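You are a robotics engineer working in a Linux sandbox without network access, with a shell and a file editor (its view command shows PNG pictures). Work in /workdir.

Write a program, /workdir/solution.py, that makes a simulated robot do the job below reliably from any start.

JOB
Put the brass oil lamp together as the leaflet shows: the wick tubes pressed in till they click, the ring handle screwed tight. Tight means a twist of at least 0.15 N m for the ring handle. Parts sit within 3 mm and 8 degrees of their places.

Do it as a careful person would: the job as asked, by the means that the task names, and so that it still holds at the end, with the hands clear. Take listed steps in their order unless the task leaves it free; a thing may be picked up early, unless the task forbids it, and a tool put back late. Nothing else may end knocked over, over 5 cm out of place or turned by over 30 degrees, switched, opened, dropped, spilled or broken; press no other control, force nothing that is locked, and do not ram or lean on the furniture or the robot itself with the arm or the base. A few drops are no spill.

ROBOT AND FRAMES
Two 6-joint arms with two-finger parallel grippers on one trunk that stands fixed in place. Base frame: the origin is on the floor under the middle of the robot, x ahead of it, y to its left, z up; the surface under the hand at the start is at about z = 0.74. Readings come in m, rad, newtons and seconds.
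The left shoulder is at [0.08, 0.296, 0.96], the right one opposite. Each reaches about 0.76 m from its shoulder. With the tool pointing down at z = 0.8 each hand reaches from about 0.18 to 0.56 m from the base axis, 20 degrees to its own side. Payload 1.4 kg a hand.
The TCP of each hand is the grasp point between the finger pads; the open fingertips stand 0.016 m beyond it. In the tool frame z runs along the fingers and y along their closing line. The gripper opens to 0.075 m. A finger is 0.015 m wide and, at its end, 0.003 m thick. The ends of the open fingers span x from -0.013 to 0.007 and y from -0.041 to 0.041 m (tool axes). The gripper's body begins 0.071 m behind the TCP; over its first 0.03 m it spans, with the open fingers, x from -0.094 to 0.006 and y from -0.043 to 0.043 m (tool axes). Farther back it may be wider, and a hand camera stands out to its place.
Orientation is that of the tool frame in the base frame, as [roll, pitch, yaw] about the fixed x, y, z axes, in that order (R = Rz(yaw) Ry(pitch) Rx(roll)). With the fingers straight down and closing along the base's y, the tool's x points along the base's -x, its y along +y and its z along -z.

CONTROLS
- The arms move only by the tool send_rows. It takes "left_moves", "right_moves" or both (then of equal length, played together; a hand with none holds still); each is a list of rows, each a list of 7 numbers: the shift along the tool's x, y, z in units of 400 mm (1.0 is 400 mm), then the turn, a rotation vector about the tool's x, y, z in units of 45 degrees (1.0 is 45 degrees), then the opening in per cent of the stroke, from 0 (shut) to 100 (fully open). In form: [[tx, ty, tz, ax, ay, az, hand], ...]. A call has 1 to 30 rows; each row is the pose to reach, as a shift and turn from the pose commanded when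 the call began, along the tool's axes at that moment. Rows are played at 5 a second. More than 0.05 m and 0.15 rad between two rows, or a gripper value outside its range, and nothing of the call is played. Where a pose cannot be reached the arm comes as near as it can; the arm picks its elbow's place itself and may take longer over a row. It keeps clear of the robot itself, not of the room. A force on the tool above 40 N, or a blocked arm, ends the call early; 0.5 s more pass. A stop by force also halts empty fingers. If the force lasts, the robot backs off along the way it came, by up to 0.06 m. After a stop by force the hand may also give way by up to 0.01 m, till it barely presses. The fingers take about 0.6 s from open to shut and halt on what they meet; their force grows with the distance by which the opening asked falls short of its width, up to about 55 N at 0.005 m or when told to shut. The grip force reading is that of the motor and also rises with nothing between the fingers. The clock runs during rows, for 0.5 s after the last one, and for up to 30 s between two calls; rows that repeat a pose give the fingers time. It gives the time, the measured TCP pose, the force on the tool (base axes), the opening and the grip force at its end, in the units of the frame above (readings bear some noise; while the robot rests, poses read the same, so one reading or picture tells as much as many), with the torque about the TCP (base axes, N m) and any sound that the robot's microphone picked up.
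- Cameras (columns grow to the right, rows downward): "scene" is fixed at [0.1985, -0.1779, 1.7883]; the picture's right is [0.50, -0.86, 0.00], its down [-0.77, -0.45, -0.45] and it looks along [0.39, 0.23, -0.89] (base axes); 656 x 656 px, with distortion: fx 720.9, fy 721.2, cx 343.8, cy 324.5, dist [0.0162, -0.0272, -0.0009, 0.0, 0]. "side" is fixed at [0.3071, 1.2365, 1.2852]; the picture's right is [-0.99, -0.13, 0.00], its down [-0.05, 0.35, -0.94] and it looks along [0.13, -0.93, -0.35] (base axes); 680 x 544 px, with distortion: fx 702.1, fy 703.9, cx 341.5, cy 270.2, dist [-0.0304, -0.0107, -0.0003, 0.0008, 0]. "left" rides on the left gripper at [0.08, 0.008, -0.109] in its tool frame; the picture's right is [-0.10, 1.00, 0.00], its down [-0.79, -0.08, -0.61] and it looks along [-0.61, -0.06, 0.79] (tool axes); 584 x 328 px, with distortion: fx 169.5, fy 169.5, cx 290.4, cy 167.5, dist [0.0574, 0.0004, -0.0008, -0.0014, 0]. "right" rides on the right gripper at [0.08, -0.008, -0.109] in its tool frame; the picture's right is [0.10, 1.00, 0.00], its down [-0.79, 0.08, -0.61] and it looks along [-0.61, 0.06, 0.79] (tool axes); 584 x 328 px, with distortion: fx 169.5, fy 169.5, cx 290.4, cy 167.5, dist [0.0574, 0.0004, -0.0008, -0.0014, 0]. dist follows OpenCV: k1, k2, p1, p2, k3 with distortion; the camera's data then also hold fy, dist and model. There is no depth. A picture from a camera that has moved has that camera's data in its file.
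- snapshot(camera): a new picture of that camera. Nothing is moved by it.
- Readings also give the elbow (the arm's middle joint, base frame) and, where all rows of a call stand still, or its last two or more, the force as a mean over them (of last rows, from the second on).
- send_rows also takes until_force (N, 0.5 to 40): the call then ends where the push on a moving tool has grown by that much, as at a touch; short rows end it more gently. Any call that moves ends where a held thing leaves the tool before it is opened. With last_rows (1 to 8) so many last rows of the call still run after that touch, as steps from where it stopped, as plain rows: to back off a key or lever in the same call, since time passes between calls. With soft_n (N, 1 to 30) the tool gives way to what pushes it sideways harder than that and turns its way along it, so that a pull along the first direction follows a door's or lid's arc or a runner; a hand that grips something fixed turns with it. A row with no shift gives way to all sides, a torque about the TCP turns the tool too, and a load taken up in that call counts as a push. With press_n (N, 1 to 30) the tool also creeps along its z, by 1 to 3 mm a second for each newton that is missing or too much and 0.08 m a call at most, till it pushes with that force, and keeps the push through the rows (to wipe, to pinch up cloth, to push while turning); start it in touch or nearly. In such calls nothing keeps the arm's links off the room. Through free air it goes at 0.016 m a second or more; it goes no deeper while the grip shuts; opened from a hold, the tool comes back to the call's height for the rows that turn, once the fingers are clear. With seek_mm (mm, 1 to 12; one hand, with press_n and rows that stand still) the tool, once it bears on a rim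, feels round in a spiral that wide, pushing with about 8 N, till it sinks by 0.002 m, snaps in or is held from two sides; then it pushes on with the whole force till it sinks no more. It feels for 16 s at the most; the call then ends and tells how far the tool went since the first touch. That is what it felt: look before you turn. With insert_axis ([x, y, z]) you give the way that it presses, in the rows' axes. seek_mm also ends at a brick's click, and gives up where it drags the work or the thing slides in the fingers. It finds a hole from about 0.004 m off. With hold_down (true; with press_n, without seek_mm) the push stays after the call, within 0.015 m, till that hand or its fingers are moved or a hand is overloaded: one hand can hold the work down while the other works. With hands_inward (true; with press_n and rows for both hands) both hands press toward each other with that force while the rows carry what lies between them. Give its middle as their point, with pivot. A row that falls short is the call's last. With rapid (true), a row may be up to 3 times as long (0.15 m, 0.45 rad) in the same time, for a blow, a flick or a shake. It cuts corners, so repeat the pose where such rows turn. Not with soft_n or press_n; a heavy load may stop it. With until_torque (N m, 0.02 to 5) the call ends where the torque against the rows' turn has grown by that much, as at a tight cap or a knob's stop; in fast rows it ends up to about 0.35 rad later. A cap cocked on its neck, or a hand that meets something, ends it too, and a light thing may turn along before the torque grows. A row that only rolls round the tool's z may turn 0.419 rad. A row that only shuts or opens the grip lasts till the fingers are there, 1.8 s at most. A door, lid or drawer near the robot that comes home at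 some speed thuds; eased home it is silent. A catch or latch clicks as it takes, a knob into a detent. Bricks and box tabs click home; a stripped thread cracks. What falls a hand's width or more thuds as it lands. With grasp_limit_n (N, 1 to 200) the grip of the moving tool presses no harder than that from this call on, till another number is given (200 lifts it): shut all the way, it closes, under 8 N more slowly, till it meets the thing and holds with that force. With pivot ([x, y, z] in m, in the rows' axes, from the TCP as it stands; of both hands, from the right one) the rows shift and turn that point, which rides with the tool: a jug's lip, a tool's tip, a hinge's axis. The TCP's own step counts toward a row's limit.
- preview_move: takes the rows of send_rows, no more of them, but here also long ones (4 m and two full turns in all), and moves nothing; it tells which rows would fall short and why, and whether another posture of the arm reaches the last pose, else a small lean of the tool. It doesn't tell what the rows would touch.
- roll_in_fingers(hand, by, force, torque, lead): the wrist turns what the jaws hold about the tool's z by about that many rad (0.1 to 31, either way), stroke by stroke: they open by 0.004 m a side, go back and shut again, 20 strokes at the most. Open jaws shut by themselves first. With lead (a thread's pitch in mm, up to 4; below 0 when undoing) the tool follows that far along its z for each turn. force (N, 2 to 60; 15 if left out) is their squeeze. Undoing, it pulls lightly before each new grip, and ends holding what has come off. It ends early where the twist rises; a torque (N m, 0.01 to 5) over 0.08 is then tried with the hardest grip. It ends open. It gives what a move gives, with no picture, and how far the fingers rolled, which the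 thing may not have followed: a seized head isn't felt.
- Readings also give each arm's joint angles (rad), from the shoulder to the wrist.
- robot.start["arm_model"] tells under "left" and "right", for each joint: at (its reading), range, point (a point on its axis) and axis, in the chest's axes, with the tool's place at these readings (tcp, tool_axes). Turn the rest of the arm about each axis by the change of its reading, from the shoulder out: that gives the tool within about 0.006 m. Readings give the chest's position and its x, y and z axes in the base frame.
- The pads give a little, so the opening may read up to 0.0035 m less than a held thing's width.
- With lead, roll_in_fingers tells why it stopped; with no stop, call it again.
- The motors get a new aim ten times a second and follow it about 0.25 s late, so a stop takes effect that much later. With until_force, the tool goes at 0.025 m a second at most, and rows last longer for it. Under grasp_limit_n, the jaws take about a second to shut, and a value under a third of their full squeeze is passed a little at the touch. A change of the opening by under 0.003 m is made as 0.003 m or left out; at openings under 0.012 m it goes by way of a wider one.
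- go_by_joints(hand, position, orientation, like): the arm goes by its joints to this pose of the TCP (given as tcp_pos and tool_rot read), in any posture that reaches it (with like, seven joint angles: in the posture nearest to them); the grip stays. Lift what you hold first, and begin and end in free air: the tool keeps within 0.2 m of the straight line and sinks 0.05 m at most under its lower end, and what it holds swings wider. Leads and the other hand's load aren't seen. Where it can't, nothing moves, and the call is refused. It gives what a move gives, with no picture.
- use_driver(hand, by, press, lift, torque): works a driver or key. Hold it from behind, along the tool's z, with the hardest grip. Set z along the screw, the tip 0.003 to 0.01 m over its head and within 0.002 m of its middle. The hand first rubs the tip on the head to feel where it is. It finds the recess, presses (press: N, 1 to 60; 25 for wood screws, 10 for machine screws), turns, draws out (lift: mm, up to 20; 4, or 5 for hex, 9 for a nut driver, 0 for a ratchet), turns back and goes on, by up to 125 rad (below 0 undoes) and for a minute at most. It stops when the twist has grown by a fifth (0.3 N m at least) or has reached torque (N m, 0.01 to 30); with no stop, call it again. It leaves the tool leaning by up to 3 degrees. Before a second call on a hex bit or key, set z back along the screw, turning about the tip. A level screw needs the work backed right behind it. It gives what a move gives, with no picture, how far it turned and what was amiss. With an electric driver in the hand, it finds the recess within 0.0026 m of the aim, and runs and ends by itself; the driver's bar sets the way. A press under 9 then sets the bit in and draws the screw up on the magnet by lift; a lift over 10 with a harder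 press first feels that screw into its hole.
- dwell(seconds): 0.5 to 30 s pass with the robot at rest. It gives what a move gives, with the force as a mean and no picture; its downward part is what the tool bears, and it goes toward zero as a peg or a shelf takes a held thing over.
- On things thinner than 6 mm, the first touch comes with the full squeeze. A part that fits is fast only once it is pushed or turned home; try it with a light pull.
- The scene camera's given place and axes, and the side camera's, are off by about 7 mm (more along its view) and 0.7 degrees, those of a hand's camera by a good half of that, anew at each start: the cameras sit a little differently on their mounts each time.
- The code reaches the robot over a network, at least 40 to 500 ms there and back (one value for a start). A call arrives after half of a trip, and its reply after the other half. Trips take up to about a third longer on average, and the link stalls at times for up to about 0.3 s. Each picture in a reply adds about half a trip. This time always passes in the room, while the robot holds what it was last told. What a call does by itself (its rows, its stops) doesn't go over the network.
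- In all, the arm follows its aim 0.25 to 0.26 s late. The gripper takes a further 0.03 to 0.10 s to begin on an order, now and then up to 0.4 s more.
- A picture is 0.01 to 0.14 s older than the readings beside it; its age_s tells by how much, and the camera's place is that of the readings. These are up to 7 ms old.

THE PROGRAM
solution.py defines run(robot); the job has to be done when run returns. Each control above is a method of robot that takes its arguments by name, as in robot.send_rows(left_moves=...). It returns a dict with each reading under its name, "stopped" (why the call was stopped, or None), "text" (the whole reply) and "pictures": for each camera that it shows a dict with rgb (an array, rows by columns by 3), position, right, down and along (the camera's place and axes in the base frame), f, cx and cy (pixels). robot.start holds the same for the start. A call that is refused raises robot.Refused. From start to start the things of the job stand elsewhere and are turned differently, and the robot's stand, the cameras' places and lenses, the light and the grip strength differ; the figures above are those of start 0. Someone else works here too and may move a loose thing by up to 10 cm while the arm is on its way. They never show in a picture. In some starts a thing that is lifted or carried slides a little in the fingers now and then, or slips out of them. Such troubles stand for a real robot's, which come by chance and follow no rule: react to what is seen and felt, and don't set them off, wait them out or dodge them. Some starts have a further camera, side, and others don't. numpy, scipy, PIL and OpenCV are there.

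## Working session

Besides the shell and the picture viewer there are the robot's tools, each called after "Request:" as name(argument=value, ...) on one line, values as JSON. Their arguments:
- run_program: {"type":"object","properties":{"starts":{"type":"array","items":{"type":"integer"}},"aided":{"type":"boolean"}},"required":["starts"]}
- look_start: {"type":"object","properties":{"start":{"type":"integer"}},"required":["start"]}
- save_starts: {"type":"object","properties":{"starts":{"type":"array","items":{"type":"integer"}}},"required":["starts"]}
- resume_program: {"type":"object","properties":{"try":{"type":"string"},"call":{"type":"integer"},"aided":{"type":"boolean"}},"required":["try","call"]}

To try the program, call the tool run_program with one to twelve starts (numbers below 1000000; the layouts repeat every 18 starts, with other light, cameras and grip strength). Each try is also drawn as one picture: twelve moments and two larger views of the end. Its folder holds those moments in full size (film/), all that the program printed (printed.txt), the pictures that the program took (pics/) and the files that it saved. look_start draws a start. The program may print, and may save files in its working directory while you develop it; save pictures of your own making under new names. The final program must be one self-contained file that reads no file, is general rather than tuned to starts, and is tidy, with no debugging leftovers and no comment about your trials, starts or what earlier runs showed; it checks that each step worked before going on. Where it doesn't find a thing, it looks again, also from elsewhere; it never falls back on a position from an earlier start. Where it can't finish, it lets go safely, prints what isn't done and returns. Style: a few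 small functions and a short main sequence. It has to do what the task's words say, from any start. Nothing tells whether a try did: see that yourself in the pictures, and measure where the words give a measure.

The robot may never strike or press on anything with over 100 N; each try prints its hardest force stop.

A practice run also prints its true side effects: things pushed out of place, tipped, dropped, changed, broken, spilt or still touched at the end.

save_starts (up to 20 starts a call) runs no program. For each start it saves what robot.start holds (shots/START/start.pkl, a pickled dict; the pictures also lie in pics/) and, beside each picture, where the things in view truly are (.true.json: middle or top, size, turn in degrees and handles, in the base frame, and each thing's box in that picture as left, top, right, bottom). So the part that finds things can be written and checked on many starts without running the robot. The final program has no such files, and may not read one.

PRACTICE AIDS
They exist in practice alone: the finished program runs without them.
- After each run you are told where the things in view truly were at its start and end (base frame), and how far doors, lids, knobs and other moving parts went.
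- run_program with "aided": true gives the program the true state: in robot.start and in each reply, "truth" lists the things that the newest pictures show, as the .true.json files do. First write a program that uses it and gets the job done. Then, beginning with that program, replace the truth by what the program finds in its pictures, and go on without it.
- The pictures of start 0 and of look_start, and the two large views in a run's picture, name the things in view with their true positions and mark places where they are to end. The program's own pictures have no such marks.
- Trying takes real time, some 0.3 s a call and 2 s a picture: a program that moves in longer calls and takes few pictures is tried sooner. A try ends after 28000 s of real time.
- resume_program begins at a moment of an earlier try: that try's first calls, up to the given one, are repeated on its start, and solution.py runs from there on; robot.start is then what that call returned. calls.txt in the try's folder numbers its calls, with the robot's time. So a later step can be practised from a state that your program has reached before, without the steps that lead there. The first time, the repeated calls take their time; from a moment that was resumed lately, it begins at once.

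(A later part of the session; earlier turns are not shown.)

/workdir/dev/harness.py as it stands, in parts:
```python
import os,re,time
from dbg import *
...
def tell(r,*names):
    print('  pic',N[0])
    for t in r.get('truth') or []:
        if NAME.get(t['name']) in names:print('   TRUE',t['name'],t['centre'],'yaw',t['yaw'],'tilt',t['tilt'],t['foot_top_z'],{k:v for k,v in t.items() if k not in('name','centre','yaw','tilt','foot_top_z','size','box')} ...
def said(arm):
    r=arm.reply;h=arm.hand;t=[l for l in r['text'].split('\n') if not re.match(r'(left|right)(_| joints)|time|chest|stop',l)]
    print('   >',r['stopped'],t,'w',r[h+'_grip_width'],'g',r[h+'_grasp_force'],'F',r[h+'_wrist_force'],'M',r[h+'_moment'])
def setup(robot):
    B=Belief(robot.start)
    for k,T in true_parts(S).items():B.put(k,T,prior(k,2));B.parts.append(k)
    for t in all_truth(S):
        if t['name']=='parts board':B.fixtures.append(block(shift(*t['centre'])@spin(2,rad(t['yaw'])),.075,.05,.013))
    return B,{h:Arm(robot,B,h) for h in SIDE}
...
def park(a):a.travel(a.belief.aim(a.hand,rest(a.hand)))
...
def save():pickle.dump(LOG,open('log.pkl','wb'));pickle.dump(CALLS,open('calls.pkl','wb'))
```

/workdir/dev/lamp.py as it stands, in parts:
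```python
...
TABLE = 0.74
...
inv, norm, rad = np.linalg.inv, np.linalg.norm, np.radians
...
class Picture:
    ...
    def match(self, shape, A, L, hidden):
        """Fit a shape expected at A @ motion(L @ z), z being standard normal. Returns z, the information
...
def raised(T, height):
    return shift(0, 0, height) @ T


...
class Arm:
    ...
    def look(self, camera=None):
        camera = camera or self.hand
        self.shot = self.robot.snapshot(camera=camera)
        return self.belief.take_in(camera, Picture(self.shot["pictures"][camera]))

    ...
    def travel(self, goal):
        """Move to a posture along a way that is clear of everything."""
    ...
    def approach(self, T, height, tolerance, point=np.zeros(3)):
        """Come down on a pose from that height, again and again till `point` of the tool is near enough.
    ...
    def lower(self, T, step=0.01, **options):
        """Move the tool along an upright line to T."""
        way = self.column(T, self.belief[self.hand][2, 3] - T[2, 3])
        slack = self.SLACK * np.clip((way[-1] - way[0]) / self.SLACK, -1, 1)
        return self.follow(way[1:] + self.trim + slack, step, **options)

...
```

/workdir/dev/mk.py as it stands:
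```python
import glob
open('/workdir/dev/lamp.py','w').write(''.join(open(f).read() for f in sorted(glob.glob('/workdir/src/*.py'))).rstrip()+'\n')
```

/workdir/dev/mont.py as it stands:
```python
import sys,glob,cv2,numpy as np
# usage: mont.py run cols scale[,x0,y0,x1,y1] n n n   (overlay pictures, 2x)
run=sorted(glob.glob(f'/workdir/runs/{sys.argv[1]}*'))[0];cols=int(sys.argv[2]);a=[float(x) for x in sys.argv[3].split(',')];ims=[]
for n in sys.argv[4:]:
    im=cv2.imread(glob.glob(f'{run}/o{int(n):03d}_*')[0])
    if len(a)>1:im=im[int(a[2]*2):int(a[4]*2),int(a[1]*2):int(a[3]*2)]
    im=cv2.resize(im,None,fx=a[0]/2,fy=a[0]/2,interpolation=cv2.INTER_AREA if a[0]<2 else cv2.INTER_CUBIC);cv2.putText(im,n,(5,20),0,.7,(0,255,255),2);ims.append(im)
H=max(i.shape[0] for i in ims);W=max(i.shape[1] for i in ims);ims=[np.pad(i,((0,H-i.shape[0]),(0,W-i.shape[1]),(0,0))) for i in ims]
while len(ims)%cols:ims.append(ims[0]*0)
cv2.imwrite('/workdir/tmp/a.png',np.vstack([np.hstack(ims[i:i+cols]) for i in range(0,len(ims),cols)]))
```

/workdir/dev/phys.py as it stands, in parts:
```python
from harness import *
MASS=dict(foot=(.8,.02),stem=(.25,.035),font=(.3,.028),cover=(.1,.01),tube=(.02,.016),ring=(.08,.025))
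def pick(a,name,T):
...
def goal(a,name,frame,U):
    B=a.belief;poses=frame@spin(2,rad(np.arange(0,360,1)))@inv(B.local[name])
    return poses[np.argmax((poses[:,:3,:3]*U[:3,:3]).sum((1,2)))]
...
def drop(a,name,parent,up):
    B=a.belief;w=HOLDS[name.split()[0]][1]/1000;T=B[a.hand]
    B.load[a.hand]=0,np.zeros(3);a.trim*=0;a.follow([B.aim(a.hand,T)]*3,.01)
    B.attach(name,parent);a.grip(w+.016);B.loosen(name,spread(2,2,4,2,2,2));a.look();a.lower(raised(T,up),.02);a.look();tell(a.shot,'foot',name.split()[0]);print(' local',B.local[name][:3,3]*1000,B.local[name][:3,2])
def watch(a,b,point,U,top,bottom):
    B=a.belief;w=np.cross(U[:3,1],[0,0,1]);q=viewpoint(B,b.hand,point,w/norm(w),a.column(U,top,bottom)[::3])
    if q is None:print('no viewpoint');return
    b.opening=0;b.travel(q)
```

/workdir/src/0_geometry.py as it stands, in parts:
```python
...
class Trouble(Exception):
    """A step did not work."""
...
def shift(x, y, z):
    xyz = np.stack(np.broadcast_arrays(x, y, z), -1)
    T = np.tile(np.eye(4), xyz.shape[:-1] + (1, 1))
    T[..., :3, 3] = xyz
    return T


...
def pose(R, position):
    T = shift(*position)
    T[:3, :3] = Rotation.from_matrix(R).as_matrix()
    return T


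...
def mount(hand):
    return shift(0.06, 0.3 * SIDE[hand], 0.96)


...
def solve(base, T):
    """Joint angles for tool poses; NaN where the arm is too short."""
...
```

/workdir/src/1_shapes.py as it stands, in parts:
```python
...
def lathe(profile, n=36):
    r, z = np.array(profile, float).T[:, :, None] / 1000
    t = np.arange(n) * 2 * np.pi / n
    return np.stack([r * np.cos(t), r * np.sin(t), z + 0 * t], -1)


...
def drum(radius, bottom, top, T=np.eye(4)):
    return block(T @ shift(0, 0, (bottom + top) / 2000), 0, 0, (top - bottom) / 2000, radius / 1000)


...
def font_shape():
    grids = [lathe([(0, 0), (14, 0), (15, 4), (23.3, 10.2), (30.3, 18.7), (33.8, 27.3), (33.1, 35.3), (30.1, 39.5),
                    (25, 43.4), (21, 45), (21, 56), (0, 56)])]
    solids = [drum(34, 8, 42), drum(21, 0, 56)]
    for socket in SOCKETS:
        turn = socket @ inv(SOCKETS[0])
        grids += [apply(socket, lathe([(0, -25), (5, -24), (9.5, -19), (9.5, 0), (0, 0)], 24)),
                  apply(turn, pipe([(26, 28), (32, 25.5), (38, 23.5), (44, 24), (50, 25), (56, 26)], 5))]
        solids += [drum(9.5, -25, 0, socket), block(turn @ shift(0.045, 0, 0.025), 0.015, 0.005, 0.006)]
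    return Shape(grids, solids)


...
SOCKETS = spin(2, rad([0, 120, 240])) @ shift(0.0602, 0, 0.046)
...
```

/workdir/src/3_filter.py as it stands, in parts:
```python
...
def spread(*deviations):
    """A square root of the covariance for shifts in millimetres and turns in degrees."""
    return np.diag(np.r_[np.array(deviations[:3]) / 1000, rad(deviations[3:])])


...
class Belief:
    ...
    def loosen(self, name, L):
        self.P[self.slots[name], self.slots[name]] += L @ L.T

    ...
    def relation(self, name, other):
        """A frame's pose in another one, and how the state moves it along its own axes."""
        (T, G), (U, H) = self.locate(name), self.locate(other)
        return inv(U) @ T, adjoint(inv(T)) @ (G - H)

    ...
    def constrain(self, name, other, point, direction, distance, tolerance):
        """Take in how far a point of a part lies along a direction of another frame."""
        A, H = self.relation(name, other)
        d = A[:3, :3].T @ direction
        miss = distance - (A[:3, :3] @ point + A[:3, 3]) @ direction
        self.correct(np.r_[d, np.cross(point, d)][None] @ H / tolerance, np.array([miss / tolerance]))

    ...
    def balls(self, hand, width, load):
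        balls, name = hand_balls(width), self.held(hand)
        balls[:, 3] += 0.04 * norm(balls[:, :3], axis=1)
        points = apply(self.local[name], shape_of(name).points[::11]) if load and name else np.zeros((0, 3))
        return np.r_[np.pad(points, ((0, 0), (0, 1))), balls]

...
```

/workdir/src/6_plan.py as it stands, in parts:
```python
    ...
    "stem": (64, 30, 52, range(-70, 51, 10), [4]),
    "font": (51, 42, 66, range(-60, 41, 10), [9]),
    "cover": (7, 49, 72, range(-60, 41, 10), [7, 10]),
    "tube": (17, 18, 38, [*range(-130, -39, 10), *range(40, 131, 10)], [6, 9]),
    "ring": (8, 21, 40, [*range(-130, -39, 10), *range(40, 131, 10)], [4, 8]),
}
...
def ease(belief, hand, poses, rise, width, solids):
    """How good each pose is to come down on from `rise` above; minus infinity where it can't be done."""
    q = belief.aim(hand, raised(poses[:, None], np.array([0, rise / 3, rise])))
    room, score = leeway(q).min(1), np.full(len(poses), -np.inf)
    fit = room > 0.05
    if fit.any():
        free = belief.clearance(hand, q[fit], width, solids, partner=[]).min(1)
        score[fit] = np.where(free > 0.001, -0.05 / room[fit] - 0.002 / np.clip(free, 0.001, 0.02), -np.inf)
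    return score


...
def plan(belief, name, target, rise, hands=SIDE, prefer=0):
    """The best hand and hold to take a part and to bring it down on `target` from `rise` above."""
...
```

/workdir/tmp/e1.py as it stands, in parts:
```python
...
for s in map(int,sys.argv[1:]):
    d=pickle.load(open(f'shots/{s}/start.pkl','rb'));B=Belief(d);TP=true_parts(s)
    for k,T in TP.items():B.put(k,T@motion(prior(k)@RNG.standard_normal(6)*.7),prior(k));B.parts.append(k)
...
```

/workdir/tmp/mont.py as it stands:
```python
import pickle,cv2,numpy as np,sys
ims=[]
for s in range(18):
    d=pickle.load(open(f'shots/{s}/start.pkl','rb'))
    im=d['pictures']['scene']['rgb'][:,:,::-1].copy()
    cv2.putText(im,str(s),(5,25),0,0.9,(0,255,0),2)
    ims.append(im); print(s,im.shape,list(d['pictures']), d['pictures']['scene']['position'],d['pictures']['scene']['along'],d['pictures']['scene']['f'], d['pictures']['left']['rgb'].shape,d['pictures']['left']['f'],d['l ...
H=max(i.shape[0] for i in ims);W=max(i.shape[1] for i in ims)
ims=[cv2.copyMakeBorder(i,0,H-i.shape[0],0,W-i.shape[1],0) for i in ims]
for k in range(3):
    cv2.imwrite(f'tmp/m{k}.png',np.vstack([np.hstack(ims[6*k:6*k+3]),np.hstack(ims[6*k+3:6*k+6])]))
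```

View /workdir/tmp/a.png

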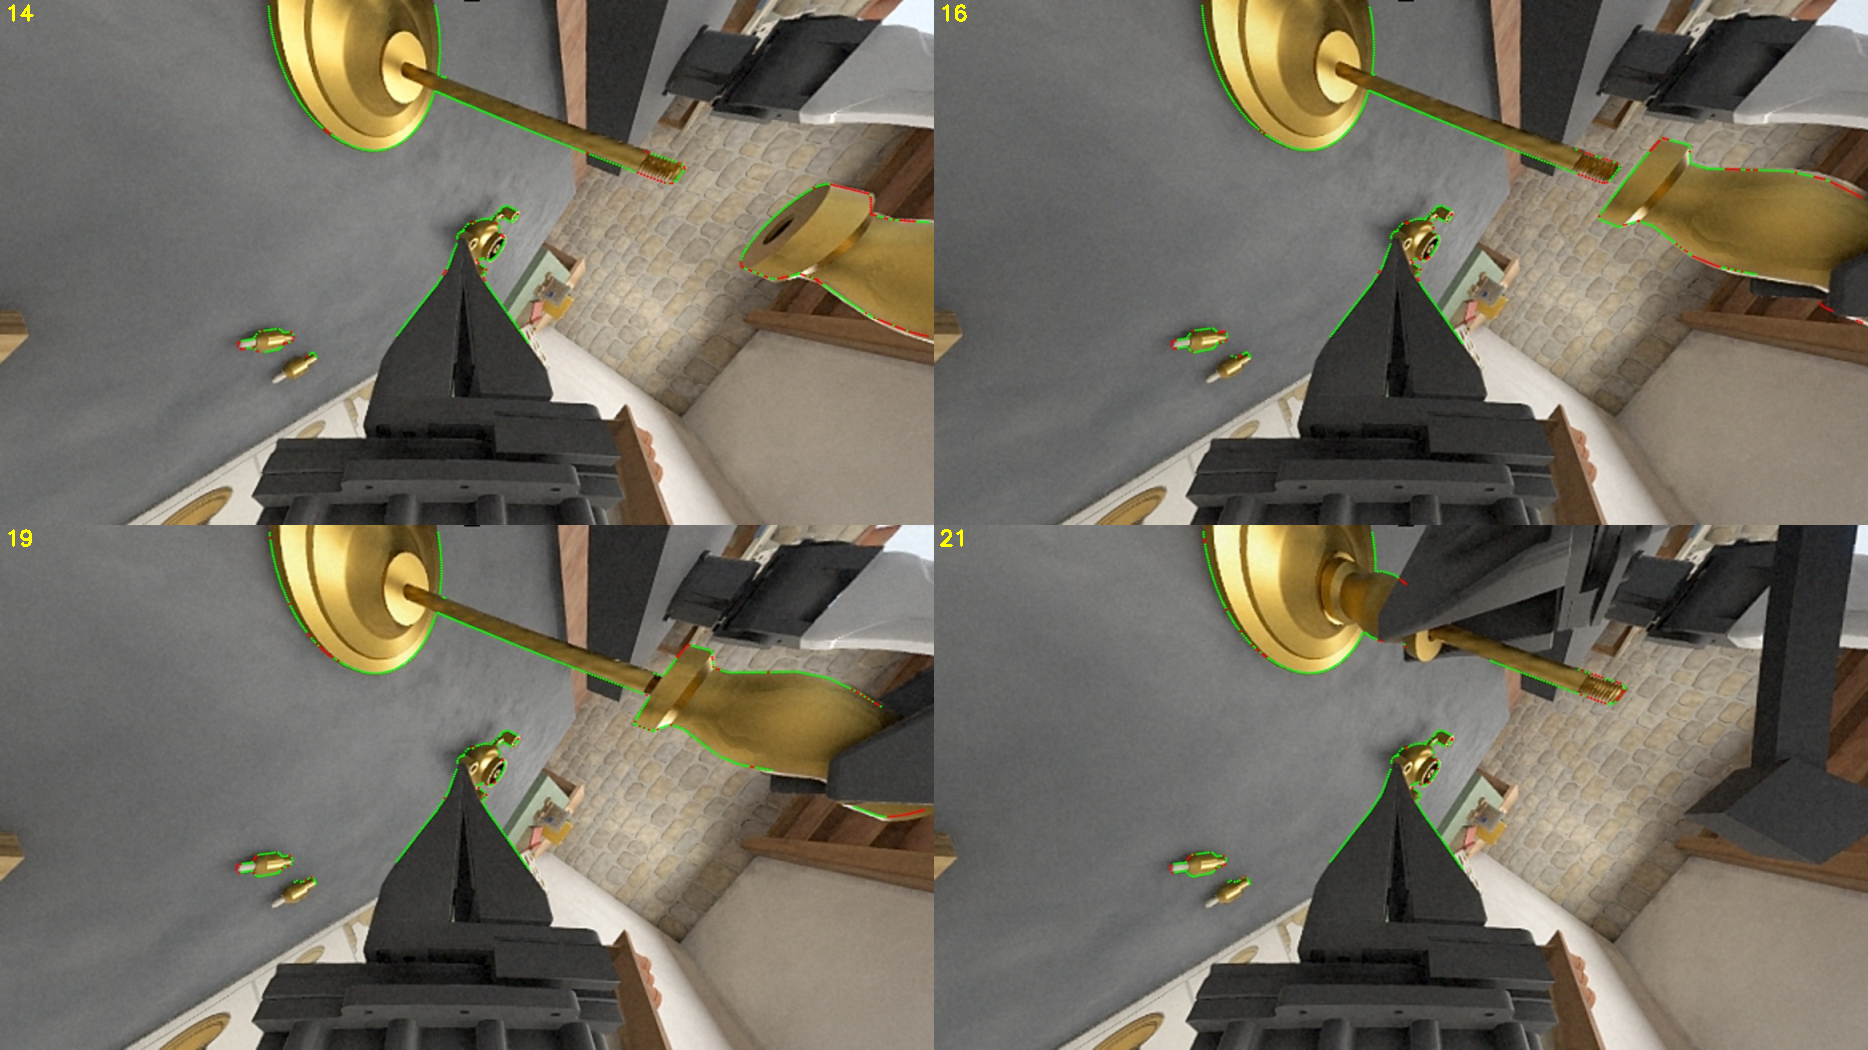

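```bash
cd /workdir; python - <<'E'
s=open('src/1_shapes.py').read()
s=s.replace('''    r, z = np.array(profile, float).T[:, :, None] / 1000
    t =''','''    p = np.array(profile, float)
    p = np.vstack([p[:1]] + [np.linspace(a, b, int(abs(b[1] - a[1]) / 25) + 2)[1:] for a, b in zip(p, p[1:])])
    r, z = p.T[:, :, None] / 1000
    t =''')
s=s.replace("solids = [drum(34, 8, 42), drum(21, 0, 56)]","solids = [drum(34, 12, 35), drum(29, 5, 39), drum(21, 0, 56)]")
open('src/1_shapes.py','w').write(s)
s=open('src/6_plan.py').read()
s=s.replace('"font": (51, 42, 66, range(-60, 41, 10), [9])','"font": (51, 42, 64, range(-60, 41, 10), [7, 10])')
open('src/6_plan.py','w').write(s)
s=open('dev/phys.py').read()
s=s.replace("foot=(.8,.02),stem=(.25,.035),font=(.3,.028)","foot=(1.2,.02),stem=(.25,.035),font=(.4,.028)")
open('dev/phys.py','w').write(s)
E
python dev/mk.py; cat > tmp/p1.py <<'E'
import sys,time;sys.path.insert(0,'dev')
from phys import *
import harness
class Rb:pass
for s in range(18):
    r=Rb();r.start=pickle.load(open(f'shots/{s}/start.pkl','rb'));harness.S=s;B,A=setup(r);spot=shift(.31,0,TABLE);out=[];t0=time.time()
    def go(name,target,rise,pref):
        p=plan(B,name,target,rise,prefer=pref);out.append('%s:%s'%(name.replace('ube ',''),'%s%d/%.1f'%(p[1][0],p[4],p[0]) if p else '--'));B.local[name]=target
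    go('foot',spot,.04,0);go('stem',raised(spot,.035),.18,25);go('font',raised(spot,.105),.11,0)
    for i in range(3):go(f'tube {i+1}',B['font']@SOCKETS[i]@shift(0,0,-.0107),.04,0)
    go('cover',raised(spot,.161),.05,0);go('ring',raised(spot,.19),.03,0)
    print(s,' '.join(out),round(time.time()-t0,1))
E
python tmp/p1.py
```

```text
0 foot:l-20/-0.5 stem:l30/-0.7 font:l-20/-1.0 t1:-- t2:-- t3:-- cover:-- ring:r70/-1.5 2.5
1 foot:l-30/-0.5 stem:l30/-0.7 font:l-20/-1.0 t1:-- t2:-- t3:-- cover:-- ring:-- 2.9
2 foot:r-30/-0.5 stem:l30/-0.6 font:l-20/-1.0 t1:-- t2:-- t3:-- cover:-- ring:-- 2.8
3 foot:l-30/-0.5 stem:l-60/-1.3 font:l-20/-0.9 t1:-- t2:-- t3:-- cover:-- ring:-- 2.6
4 foot:l-30/-0.5 stem:l30/-0.7 font:l-20/-1.0 t1:-- t2:-- t3:-- cover:-- ring:-- 3.0
5 foot:l-40/-0.6 stem:l30/-0.7 font:l-20/-1.0 t1:-- t2:-- t3:-- cover:-- ring:-- 2.6
6 foot:l-30/-0.6 stem:l30/-0.6 font:l-20/-1.0 t1:-- t2:-- t3:-- cover:-- ring:-- 2.6
7 foot:l-30/-0.5 stem:r40/-0.8 font:l-40/-1.2 t1:-- t2:-- t3:-- cover:-- ring:-- 2.6
8 foot:l-20/-0.5 stem:r30/-0.6 font:l-20/-1.0 t1:-- t2:-- t3:-- cover:-- ring:-- 2.9
9 foot:l-30/-0.5 stem:r30/-0.7 font:l-20/-1.0 t1:-- t2:-- t3:-- cover:-- ring:-- 3.1
10 foot:r-40/-0.6 stem:-- font:l-20/-1.0 t1:-- t2:-- t3:-- cover:-- ring:-- 2.6
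11 foot:l-20/-0.5 stem:l30/-0.7 font:l-20/-1.0 t1:-- t2:-- t3:-- cover:-- ring:r70/-1.5 2.9
12 foot:l-50/-0.7 stem:l30/-0.7 font:l-20/-1.0 t1:-- t2:-- t3:-- cover:-- ring:-- 2.5
13 foot:l-30/-0.6 stem:l30/-0.7 font:l-20/-0.9 t1:-- t2:-- t3:-- cover:-- ring:-- 2.9
14 foot:r-40/-0.6 stem:r30/-0.6 font:l-20/-1.0 t1:-- t2:-- t3:-- cover:-- ring:-- 2.8
15 foot:l-30/-0.5 stem:r50/-0.8 font:l-20/-0.9 t1:-- t2:-- t3:-- cover:-- ring:-- 2.8
16 foot:r-50/-0.7 stem:r30/-0.7 font:l-30/-1.0 t1:-- t2:-- t3:-- cover:-- ring:-- 2.2
17 foot:r-40/-0.6 stem:r30/-0.6 font:l-20/-0.9 t1:-- t2:-- t3:-- cover:-- ring:-- 2.8
```

```bash
cd /workdir; python - <<'E'
s=open('src/3_filter.py').read()
s=s.replace("balls[:, 3] += 0.04 * norm(balls[:, :3], axis=1)","balls[:, 3] += 0.04 * np.maximum(norm(balls[:, [0, 2]], axis=1) - 0.02, 0)")
open('src/3_filter.py','w').write(s)
s=open('src/6_plan.py').read()
s=s.replace('"cover": (7, 49, 72, range(-60, 41, 10), [7, 10])','"cover": (8, 49, 72, range(-60, 41, 10), [10, 12])')
s=s.replace('"tube": (17, 18, 38, [*range(-130, -39, 10), *range(40, 131, 10)], [6, 9])','"tube": (20, 18, 34, [*range(-130, -39, 10), *range(40, 131, 10)], [9, 11])')
s=s.replace('"ring": (8, 21, 40, [*range(-130, -39, 10), *range(40, 131, 10)], [4, 8])','"ring": (10, 21, 38, [*range(-130, -39, 10), *range(40, 131, 10)], [7, 10])')
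s=s.replace("np.where(free > 0.001, -0.05 / room[fit] - 0.002 / np.clip(free, 0.001, 0.02), -np.inf)","np.where(free > 0, -0.05 / room[fit] - 0.002 / np.clip(free + 0.002, 0.002, 0.02), -np.inf)")
open('src/6_plan.py','w').write(s)
s=open('tmp/p1.py').read()
s=s.replace("shift(0,0,-.0107)","shift(0,0,-.006)")
open('tmp/p1.py','w').write(s)
E
python dev/mk.py; python tmp/p1.py
```

```text
0 foot:l-20/-0.5 stem:l30/-0.6 font:l-20/-0.7 t1:r-60/-1.3 t2:l60/-1.3 t3:-- cover:l-20/-1.0 ring:r70/-1.3 2.5
1 foot:l-30/-0.5 stem:l30/-0.7 font:l-20/-0.7 t1:r60/-1.4 t2:-- t3:-- cover:r-10/-0.9 ring:r60/-1.5 3.2
2 foot:r-30/-0.5 stem:l30/-0.6 font:l-20/-0.7 t1:-- t2:r50/-1.4 t3:r-60/-1.2 cover:r10/-0.9 ring:r-90/-1.6 3.1
3 foot:l-30/-0.5 stem:l-60/-1.1 font:l-20/-0.7 t1:-- t2:-- t3:-- cover:l-10/-0.9 ring:-- 2.9
4 foot:l-30/-0.5 stem:l30/-0.6 font:l-20/-0.7 t1:r-70/-1.3 t2:-- t3:r60/-1.5 cover:r-10/-0.9 ring:r70/-1.7 3.4
5 foot:l-40/-0.6 stem:l30/-0.6 font:l-20/-0.7 t1:l-80/-1.3 t2:l-80/-2.0 t3:l-60/-1.1 cover:r-10/-0.9 ring:r60/-1.5 3.0
6 foot:l-30/-0.5 stem:l30/-0.6 font:l-20/-0.7 t1:r60/-1.3 t2:-- t3:-- cover:l-10/-0.9 ring:r70/-1.3 2.9
7 foot:l-30/-0.5 stem:r40/-0.7 font:l-50/-0.9 t1:r60/-1.3 t2:r50/-1.4 t3:r-60/-1.3 cover:r-10/-0.9 ring:-- 3.1
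8 foot:l-20/-0.5 stem:r30/-0.6 font:l-30/-0.7 t1:r-60/-1.1 t2:r-70/-1.4 t3:l50/-1.6 cover:l-10/-0.9 ring:r60/-1.6 3.5
9 foot:l-30/-0.5 stem:r30/-0.6 font:l-20/-0.7 t1:r-60/-1.1 t2:-- t3:r-60/-1.2 cover:r-10/-0.9 ring:-- 3.6
10 foot:r-40/-0.6 stem:-- font:l-20/-0.7 t1:r-70/-1.2 t2:r-60/-1.3 t3:l-80/-2.0 cover:r-10/-0.9 ring:r70/-1.3 2.8
11 foot:l-20/-0.5 stem:l30/-0.6 font:l-20/-0.7 t1:l60/-1.3 t2:r50/-1.4 t3:r50/-1.5 cover:-- ring:r70/-1.3 2.8
12 foot:l-50/-0.7 stem:l30/-0.6 font:l-20/-0.7 t1:r-90/-1.6 t2:r-70/-1.3 t3:r-80/-1.4 cover:l-30/-1.1 ring:-- 2.9
13 foot:l-30/-0.5 stem:l30/-0.6 font:l-20/-0.7 t1:-- t2:-- t3:r60/-1.3 cover:l-10/-0.9 ring:r-90/-1.6 3.2
14 foot:r-40/-0.6 stem:r30/-0.6 font:l-20/-0.7 t1:r60/-1.4 t2:r60/-1.5 t3:r-60/-1.3 cover:r-10/-0.9 ring:-- 3.4
15 foot:l-30/-0.5 stem:r50/-0.7 font:l-20/-0.7 t1:l60/-1.4 t2:l-70/-1.3 t3:r60/-1.4 cover:l-10/-0.9 ring:l60/-1.5 3.3
16 foot:r-50/-0.7 stem:r30/-0.6 font:l-30/-0.7 t1:r60/-1.3 t2:r50/-1.4 t3:-- cover:r-10/-0.9 ring:-- 2.7
17 foot:r-40/-0.6 stem:r30/-0.6 font:l-20/-0.7 t1:-- t2:r-60/-1.2 t3:r-70/-1.3 cover:r-10/-0.9 ring:-- 3.4
```

```bash
cd /workdir; cat >> dev/phys.py <<'E'
def mount_on(A,name,parent,mouth,depth,pref,release=True):
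    "mouth: pose in parent where the part's origin is when it just touches"
    B=A['left'].belief
    for a in A.values():park(a)
    rise=depth+.025;k=name.split()[0]
    p=plan(B,name,B[parent]@mouth@shift(0,0,-min(depth,.006) if k=='tube' else -depth),rise,prefer=pref)
    if not p:print('no plan',name);return
    sc,h,T,U,lean=p;a=A[h];b=A[PARTNER[h]];print('=====',name,round(sc,2),h,lean)
    pick(a,name,T);top=lambda:goal(a,name,B[parent]@mouth,U);off=lambda:(inv(mouth)@B.relation(name,parent)[0])[:3,3]
    a.travel(B.aim(h,raised(top(),.03)));a.look()
    watch(a,b,(B[parent]@mouth)[:3,3],top(),.02,-depth);b.look()
    for n in range(5):
        a.approach(raised(top(),.005),.025,.0008,B.local[name][:3,3]);a.look();b.look();print('  off',off()*1000)
        if norm(off()[:2])>.0012 and n<2:continue
        a.lower(raised(top(),-min(.012,depth+.003)),.004);said(a);B.loosen(name,spread(.5,.5,.5,1,1,1));b.look();tell(b.shot,parent,k);print('  off',off()*1000)
        if off()[2]<-.003:break
        a.lower(raised(top(),.02))
    else:raise Trouble('no')
    a.lower(raised(top(),-depth-.006),.008);said(a);a.look();b.look();tell(b.shot,k);print('  off',off()*1000)
    if release:drop(a,name,parent,rise);b.look();tell(b.shot,k,parent)
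    return a,b
def begin(robot,spot):
    B,A=setup(robot)
    for a in A.values():park(a);a.look()
    a.look('scene')
    sc,h,T,U,lean=plan(B,'foot',spot,.04);a=A[h]
    pick(a,'foot',T);U=goal(a,'foot',spot,U);a.travel(B.aim(h,raised(U,.05)));a.look();U=goal(a,'foot',spot,U);a.approach(raised(U,.015),.03,.01);a.lower(raised(U,-.003));drop(a,'foot',None,.05)
    B.constrain('foot',None,np.zeros(3),np.array([0,0,1]),TABLE,.0001)
    return B,A
def keep(tag,B,A):
    pickle.dump((B,{h:(a.sent,a.opening,a.trim) for h,a in A.items()}),open(f'state_{tag}.pkl','wb'));print('STATE',tag,'time',max(a.reply['time'] for a in A.values()))
def restore(robot,run,tag):
    B,st=pickle.load(open(glob.glob(f'/workdir/runs/{run}*/state_{tag}.pkl')[0],'rb'));A={h:Arm(robot,B,h) for h in SIDE}
    for h,a in A.items():a.sent,a.opening,a.trim=st[h]
    return B,A
E
cat > solution.py <<'E'
import sys;sys.path.insert(0,'/workdir/dev')
from phys import *
def run(robot):
  try:
    B,A=begin(robot,shift(.31,0,TABLE))
    mount_on(A,'stem','foot',shift(0,0,.194),.159,25)
    mount_on(A,'font','foot',shift(0,0,.194),.089,0)
    for a in A.values():park(a)
    keep('font',B,A)
  finally: save()
E

```

```text
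(no output)
```

Request:
run_program(starts=[5], aided=true)

```text
start 5: the program ran to its end; ended at 203 s after 100 calls; force stops 0; side effects: none; picture: runs/013_start5/film.png
truly, at the start (base frame, m): lamp foot middle [0.563, 0.068, 0.837], turned 41.0 degrees; lamp stem middle [0.547, 0.253, 0.775], turned 57.0 degrees; oil font middle [0.348, 0.276, 0.768], turned -158.0 degrees; font cover middle [0.554, -0.271, 0.753], turned -57.0 degrees; wick tube middle [0.47, 0.2, 0.749], turned -108.0 degrees; wick tube middle [0.39, 0.12, 0.749], turned -34.0 degrees; wick tube middle [0.434, 0.054, 0.749], turned 22.0 degrees; ring handle middle [0.6, -0.198, 0.755], turned -62.0 degrees; parts board middle [0.524, -0.147, 0.753], turned -64.0 degrees
truly, at the end (base frame, m): lamp foot middle [0.62, 0.039, 0.837], turned 41.0 degrees; lamp stem middle [0.309, 0.001, 0.775], turned 29.0 degrees; oil font middle [0.322, 0.007, 0.838], turned 91.0 degrees; font cover middle [0.554, -0.271, 0.753], turned -57.0 degrees; wick tube middle [0.47, 0.2, 0.749], turned -108.0 degrees; wick tube middle [0.39, 0.12, 0.749], turned -34.0 degrees; wick tube middle [0.434, 0.054, 0.749], turned 22.0 degrees; ring handle middle [0.6, -0.198, 0.755], turned -62.0 degrees
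411 0.352  6.0442]
   miss [-0.4  1.1 -0.7] [ 2.  5.  2. 10. 16. -8.]
   miss [-0.3  0.9  0.5] [ 1.  6.  3.  7. 16. -2.]
  off [-0.0279  0.2304  6.2171]
   > None [] w 0.0288 g 50.4 F [1.9, -0.6, 0.3] M [-0.03, 0.05, -0.04]
  pic 21
   TRUE lamp foot [0.62, 0.039, 0.837] yaw 41.0 tilt 0 [0.74, 0.934] 
   TRUE lamp stem [0.311, 0.001, 0.959] yaw 29.0 tilt 1 [0.923, 0.994] 
  off [ 1.154  -0.3822 -9.5592]
   > None [] w 0.0288 g 50.8 F [-0.3, -1.4, 1.1] M [-0.02, 0.04, 0.02]
  pic 23
   TRUE lamp stem [0.309, 0.0, 0.806] yaw 29.0 tilt 1 [0.77, 0.841] 
  off [   0.3879   -1.984  -163.7485]
  pic 25
   TRUE lamp foot [0.62, 0.039, 0.837] yaw 41.0 tilt 0 [0.74, 0.934] 
   TRUE lamp stem [0.309, 0.001, 0.775] yaw 29.0 tilt 0 [0.74, 0.81] 
 local [-0.0918 -0.6788 29.5803] [0.0115 0.0077 0.9999]
  pic 26
   TRUE lamp foot [0.62, 0.039, 0.837] yaw 41.0 tilt 0 [0.74, 0.934] 
   TRUE lamp stem [0.309, 0.001, 0.775] yaw 29.0 tilt 0 [0.74, 0.81] 
===== font -0.7 left -20
   miss [-0.8 -1.5 -1.4] [ 6. -6.  3. -3. -2. -5.]
   > None [] w 0.0459 g 50.9 F [-1.7, 0.7, 4.2] M [-0.03, 0.09, 0.0]
   > None [] w 0.0459 g 50.8 F [-0.3, -0.1, -3.9] M [-0.03, -0.05, 0.0]
  lifted [ 3.7747  1.6149 55.1643] [-0.22, -0.28, -3.84]
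  pic 29
   TRUE oil font [0.354, 0.277, 0.822] yaw -156.0 tilt 1 [0.792, 0.852] 
 est [0.3589 0.2633 0.7943] [-0.0177  0.0213  0.9996] moved in hand [ 0.6 -1.1 -1.8  0.8  0.9  1.4]
   miss [ 6.5 -4.8  9.6] [ 3.  0. 20.  3. -5. -4.]
   miss [0.8 2.2 0. ] [-2. 11.  5. 13. -4. -1.]
   miss [-2.2 -1.7 -0.2] [ 4. 10.  5. 13. -4. -2.]
   miss [2.  0.3 0.7] [ 1.  6. 13.  9. -5.  1.]
   miss [-0.8 -0.6 -0.9] [ 2.  9.  7. 15. -5. -5.]
  off [-0.1955 -0.3685  4.0086]
   > None [] w 0.0459 g 50.8 F [1.2, -1.3, 0.7] M [0.02, 0.07, 0.02]
  pic 34
   TRUE lamp foot [0.62, 0.039, 0.837] yaw 41.0 tilt 0 [0.74, 0.934] 
   TRUE oil font [0.325, 0.002, 0.948] yaw 90.0 tilt 0 [0.92, 0.977] 
  off [ -0.6301  -0.4406 -13.0385]
   > None [] w 0.0459 g 50.6 F [0.0, 0.5, 0.0] M [0.02, 0.02, 0.01]
  pic 36
   TRUE oil font [0.324, 0.004, 0.864] yaw 91.0 tilt 1 [0.835, 0.893] 
  off [ -1.1829   1.8204 -97.0527]
  pic 38
   TRUE lamp foot [0.62, 0.039, 0.837] yaw 41.0 tilt 0 [0.74, 0.934] 
   TRUE oil font [0.322, 0.007, 0.838] yaw 91.0 tilt 0 [0.81, 0.866] 
 local [-5.3505  6.1336 74.2808] [ 0.0615 -0.0621  0.9962]
  pic 39
   TRUE lamp foot [0.62, 0.039, 0.837] yaw 41.0 tilt 0 [0.74, 0.934] 
   TRUE oil font [0.322, 0.007, 0.838] yaw 91.0 tilt 0 [0.81, 0.866] 
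STATE font time 202.6
```

```bash
cd /workdir
sed -i 's/def setup(robot):/def setup(robot):\n    sys.stdout.reconfigure(line_buffering=True)/; s/^import os,re,time/import os,re,time,sys/' dev/harness.py; sed -i 's/^            print("   miss".*$/            print("   miss", (miss * 1000).round(1), (self.trim * 1000).round(0), file=open("pics.txt", "a"))#DEV/' src/5_arm.py; python dev/mk.py
```

```text
(no output)
```

Request:
run_program(starts=[23], aided=true)

```text
start 23: the program crashed; ended at 163 s after 79 calls; force stops 1, the hardest at 44 N; side effects: lucerna font was dropped, not set down; lucerna stem was dropped, not set down; picture: runs/014_start23/film.png
truly, at the start (base frame, m): lamp foot middle [0.563, 0.068, 0.837], turned 41.0 degrees; lamp stem middle [0.547, 0.253, 0.775], turned 57.0 degrees; oil font middle [0.348, 0.276, 0.768], turned -158.0 degrees; font cover middle [0.554, -0.271, 0.753], turned -57.0 degrees; wick tube middle [0.47, 0.2, 0.749], turned -108.0 degrees; wick tube middle [0.39, 0.12, 0.749], turned -34.0 degrees; wick tube middle [0.434, 0.054, 0.749], turned 22.0 degrees; ring handle middle [0.6, -0.198, 0.755], turned -62.0 degrees; parts board middle [0.524, -0.147, 0.753], turned -64.0 degrees
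truly, at the end (base frame, m): lamp foot middle [0.313, 0.003, 0.837], turned -3.0 degrees; lamp stem middle [0.313, 0.004, 0.81], turned 6.0 degrees; oil font middle [0.576, 0.138, 0.77], turned -42.0 degrees; font cover middle [0.554, -0.271, 0.753], turned -57.0 degrees; wick tube middle [0.47, 0.2, 0.749], turned -108.0 degrees; wick tube middle [0.39, 0.12, 0.749], turned -34.0 degrees; wick tube middle [0.434, 0.054, 0.749], turned 22.0 degrees; ring handle middle [0.6, -0.198, 0.755], turned -62.0 degrees; leaflet middle [0.803, 0.117, 0.873], turned -91.0 degrees; parts board middle [0.524, -0.147, 0.753], turned -64.0 degrees
7 F [0.6, 0.1, 1.8] M [0.14, 0.04, 0.03]
   > None [] w 0.029 g 51.1 F [0.6, -0.7, -2.0] M [0.05, -0.05, 0.0]
  lifted [-3.8014  3.7068 52.6073] [0.08, -0.19, -2.19]
  pic 12
   TRUE lamp stem [0.545, 0.253, 0.828] yaw 55.0 tilt 3 [0.792, 0.864] 
 est [0.5458 0.2567 0.7931] [ 0.0102 -0.0035  0.9999] moved in hand [ 1.4  1.7 -0.8  0.9 -0.5  0.3]
  off [ 1.4652 -0.4551  4.9559]
  off [ 1.2668 -0.2279  4.9013]
  off [ 0.0654 -0.4515  5.0959]
   > None [] w 0.029 g 51.0 F [1.2, 0.4, 0.1] M [0.02, 0.0, 0.0]
  pic 21
   TRUE lamp foot [0.313, 0.003, 0.837] yaw -3.0 tilt 0 [0.74, 0.934] 
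   TRUE lamp stem [0.313, 0.003, 0.955] yaw 28.0 tilt 3 [0.919, 0.991] 
  off [  1.4673  -0.7567 -13.4373]
   > None [] w 0.029 g 50.7 F [-4.6, 5.4, 5.1] M [0.1, -0.17, 0.04]
  pic 23
   TRUE lamp stem [0.313, 0.003, 0.81] yaw 27.0 tilt 1 [0.775, 0.846] 
  off [  -0.7424   -2.5205 -159.5533]
  pic 25
   TRUE lamp foot [0.313, 0.003, 0.837] yaw -3.0 tilt 0 [0.74, 0.934] 
   TRUE lamp stem [0.313, 0.004, 0.81] yaw 6.0 tilt 0 [0.775, 0.845] 
 local [ 0.9029 -0.745  36.3294] [ 0.0239 -0.0068  0.9997]
  pic 26
   TRUE lamp foot [0.313, 0.003, 0.837] yaw -3.0 tilt 0 [0.74, 0.934] 
   TRUE lamp stem [0.313, 0.004, 0.81] yaw 6.0 tilt 0 [0.775, 0.845] 
===== font -0.7 left -20
   > stopped in row 1 (left hand): the force on the tool passed its limit at 44 N (the readings are from after the stop); the commanded pose is now the measured one [] w 0.0391 g 0.0 F [-1.5, 0.7, 1.6] M [0.06, 0.09, -0.01]
   > None [] w 0.0296 g 51.4 F [-0.5, -0.6, -3.1] M [-0.05, -0.03, 0.02]
  lifted [-29.3127  10.634   12.4669] [-0.03, -0.5, -3.38]
  pic 29
   TRUE oil font [0.287, 0.297, 0.784] yaw -164.0 tilt 10 [0.743, 0.825] 
 est [0.2958 0.2883 0.7523] [ 0.1725 -0.0524  0.9836] moved in hand [  1.   -2.2 -12.    0.2   0.6   4.4]
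Traceback (most recent call last):
  File "solution.py", line 7, in run
    mount_on(A,'font','foot',shift(0,0,.194),.089,0)
    ~~~~~~~~^^^^^^^^^^^^^^^^^^^^^^^^^^^^^^^^^^^^^^^^
  File "/workdir/dev/phys.py", line 34, in mount_on
    a.travel(B.aim(h,raised(top(),.03)));a.look()
    ~~~~~~~~^^^^^^^^^^^^^^^^^^^^^^^^^^^^
  File "/workdir/dev/lamp.py", line 663, in travel
    raise Trouble("the arm met something on its way")
lamp.Trouble: the arm met something on its way
```

```bash
cd /workdir; tail -n 32 runs/014_start23/calls.txt | cut -c1-170 | head -24; tail -n 12 runs/014_start23/pics.txt; python dev/mont.py 014 3 1.05 22 23 24 25 26 27 28 29
```

```text
48 100.5 s send_rows
49 100.8 s snapshot
50 101.7 s snapshot
51 104.5 s send_rows
52 104.8 s snapshot
53 105.7 s snapshot
54 108.1 s send_rows
55 108.4 s snapshot
56 115.0 s send_rows
57 115.4 s snapshot
58 116.3 s snapshot
59 118.8 s send_rows
60 120.6 s send_rows
61 120.9 s snapshot
62 125.7 s send_rows
63 126.0 s snapshot
64 126.9 s snapshot
65 131.3 s send_rows
66 135.7 s send_rows
67 138.9 s send_rows
68 139.3 s snapshot
69 142.0 s send_rows
70 144.6 s send_rows
71 147.3 s send_rows
 pic 23 right right:45/0.64/0.2 foot:98/0.88/0.7 t2:65/0.57/0.8 t1:45/0.67/0.4 t3:47/0.62/1.0
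 pic 24 left left:122/0.96/0.6 foot:114/0.95/3.4 ring:100/0.63/3.8
 pic 25 left left:160/0.97/0.4 foot:79/1.00/1.4 ring:25/0.60/1.3 t2:25/0.60/0.3 t1:26/0.46/0.1
 pic 26 right right:49/0.47/0.4 foot:178/0.90/0.5 font:191/0.75/0.2 stem:37/0.92/0.6 t2:66/0.61/1.1 t1:46/0.70/0.4 t3:48/0.65/1.2
 pic 27 left left:207/1.00/1.2 font:327/0.73/1.5 t3:67/0.84/0.8
   miss [ 38.7 -16.7   8.1] [  8.  -6.  28. 101.  25. -11.]
   miss [ 4.  -2.4 11.4] [ 16.  11.  54.  61.  19. -16.]
   miss [ 2.4 -0.7 10.9] [ 17.  35.  70.  28.  18. -12.]
   miss [-0.9 -0.3  8.9] [ 22.  51.  88. -14.  12.  -3.]
   miss [-1.2  0.   8. ] [ 25.  66. 103. -50.   9.   6.]
 pic 28 left left:156/0.99/1.2 font:301/0.02/0.5 t3:78/0.06/0.3
 pic 29 left font:315/0.23/3.0 t3:98/0.80/2.1
```

View /workdir/tmp/a.png

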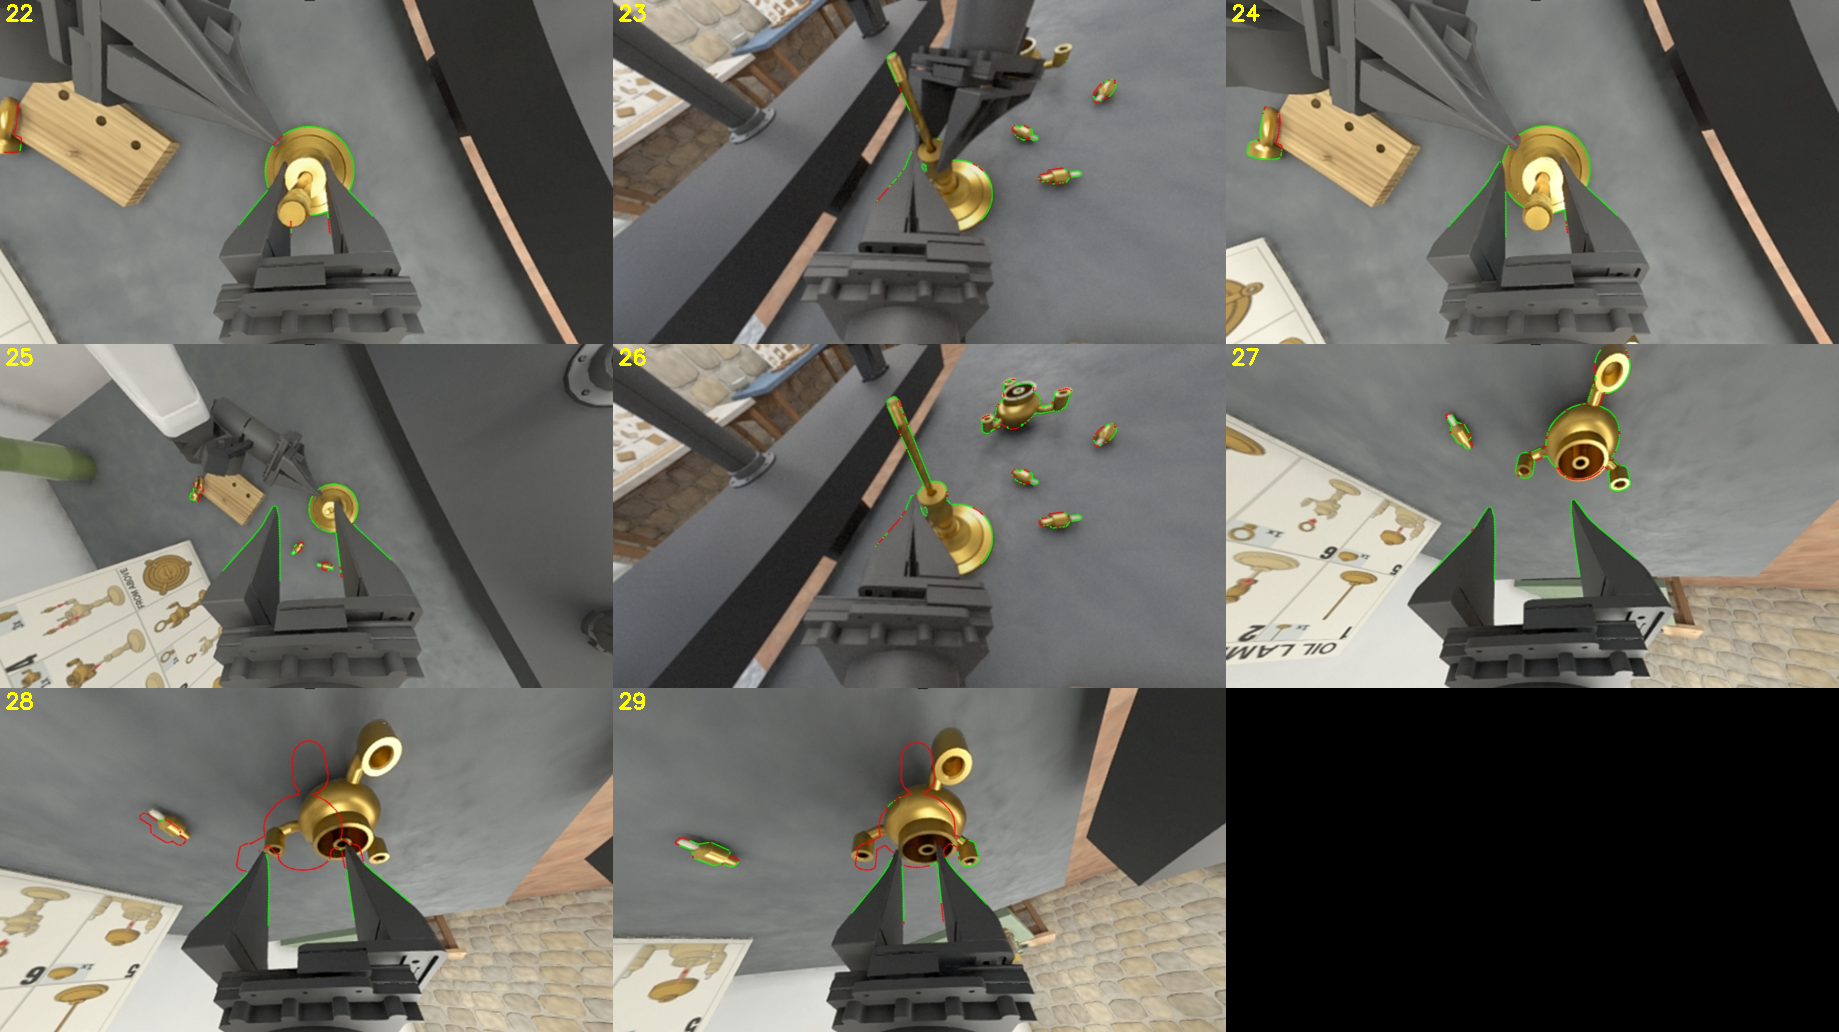

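```bash
cd /workdir; cat > dev/calls.py <<'E'
import sys,re;sys.path.insert(0,'/workdir/dev')
from dbg import *
C=pickle.load(open(glob.glob(f'/workdir/runs/{sys.argv[1]}*/calls.pkl')[0],'rb'))
lo,hi=float(sys.argv[2]),float(sys.argv[3])
for c in C:
    h=c['hand'];r=c['r']
    if not lo<=r['time']<=hi:continue
    T=pose(Rotation.from_euler('xyz',r[h+'_tool_rot']).as_matrix(),r[h+'_tcp_pos']);q=solve(mount(h),T);e=solve(mount(h),c['sent'])-q
    t=[l for l in r['text'].split('\n') if not re.match(r'(left|right)(_| joints)|time|chest|stops so',l)]
    print('%.1f'%r['time'],h[0],T[:3,3].round(3),'q',q.round(2),'e',(e*1000).round(0).astype(int),'F',r[h+'_wrist_force'],'w',r[h+'_grip_width'],' '.join(t)[:int(sys.argv[4]) if len(sys.argv)>4 else 150])
E
python dev/calls.py 014 104 146
```

```text
104.5 l [ 0.307 -0.005  1.007] q [-0.58  0.24  1.63  1.11 -0.51  1.76] e [ -5  64 -18  93 -27   8] F [-0.1, 0.2, 0.8] w 0.029 
108.1 l [ 0.308 -0.006  0.988] q [-0.58  0.24  1.71  1.02 -0.51  1.77] e [ -1  50 -16  96 -32   4] F [1.2, 0.4, 0.1] w 0.029 
115.0 l [ 0.308 -0.006  0.842] q [-0.56  0.5   2.01  0.49 -0.56  1.73] e [-10  32  58  -4 -12  44] F [-4.6, 5.4, 5.1] w 0.029 
118.8 l [ 0.311 -0.004  0.844] q [-0.56  0.49  1.99  0.52 -0.54  1.7 ] e [  0   2  20 -27 -18  33] F [-6.7, 4.3, -0.5] w 0.029 
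120.6 l [ 0.317 -0.009  0.846] q [-0.56  0.49  1.99  0.48 -0.54  1.71] e [  1   4  21  10 -18  24] F [-4.1, 1.7, -2.0] w 0.0464 
125.7 l [ 0.318 -0.004  1.042] q [-0.56  0.18  1.6   1.08 -0.54  1.72] e [  2  59 -46 113 -22  11] F [1.3, -1.1, -0.6] w 0.0461 
131.3 l [0.255 0.439 0.979] q [ 0.65 -0.05  1.87  1.23 -0.1  -0.21] e [-34  32 -96 137 137  23] F [2.3, 1.5, 1.4] w 0.0461 
135.7 r [ 0.242 -0.427  0.995] q [-0.59  0.03  1.75  1.43  0.01  0.12] e [-13  -8  -7  10  -4  12] F [2.8, -1.3, 0.5] w 0.0 
138.9 l [0.384 0.241 0.862] q [-0.22  0.13  2.18  0.55  0.33  1.23] e [  2  18  12 119  36  -5] F [-0.1, 0.3, 1.2] w 0.0641 
142.0 l [0.39  0.239 0.809] q [-0.23  0.28  2.25  0.34  0.33  1.23] e [  5   6  40 112  36  -6] F [0.6, -1.3, 3.0] w 0.0641 
144.6 l [0.355 0.254 0.812] q [-0.23  0.25  2.25  0.51  0.37  1.23] e [ 12  28  65  47  25 -10] F [-1.8, 0.3, 10.7] w 0.0641 
```

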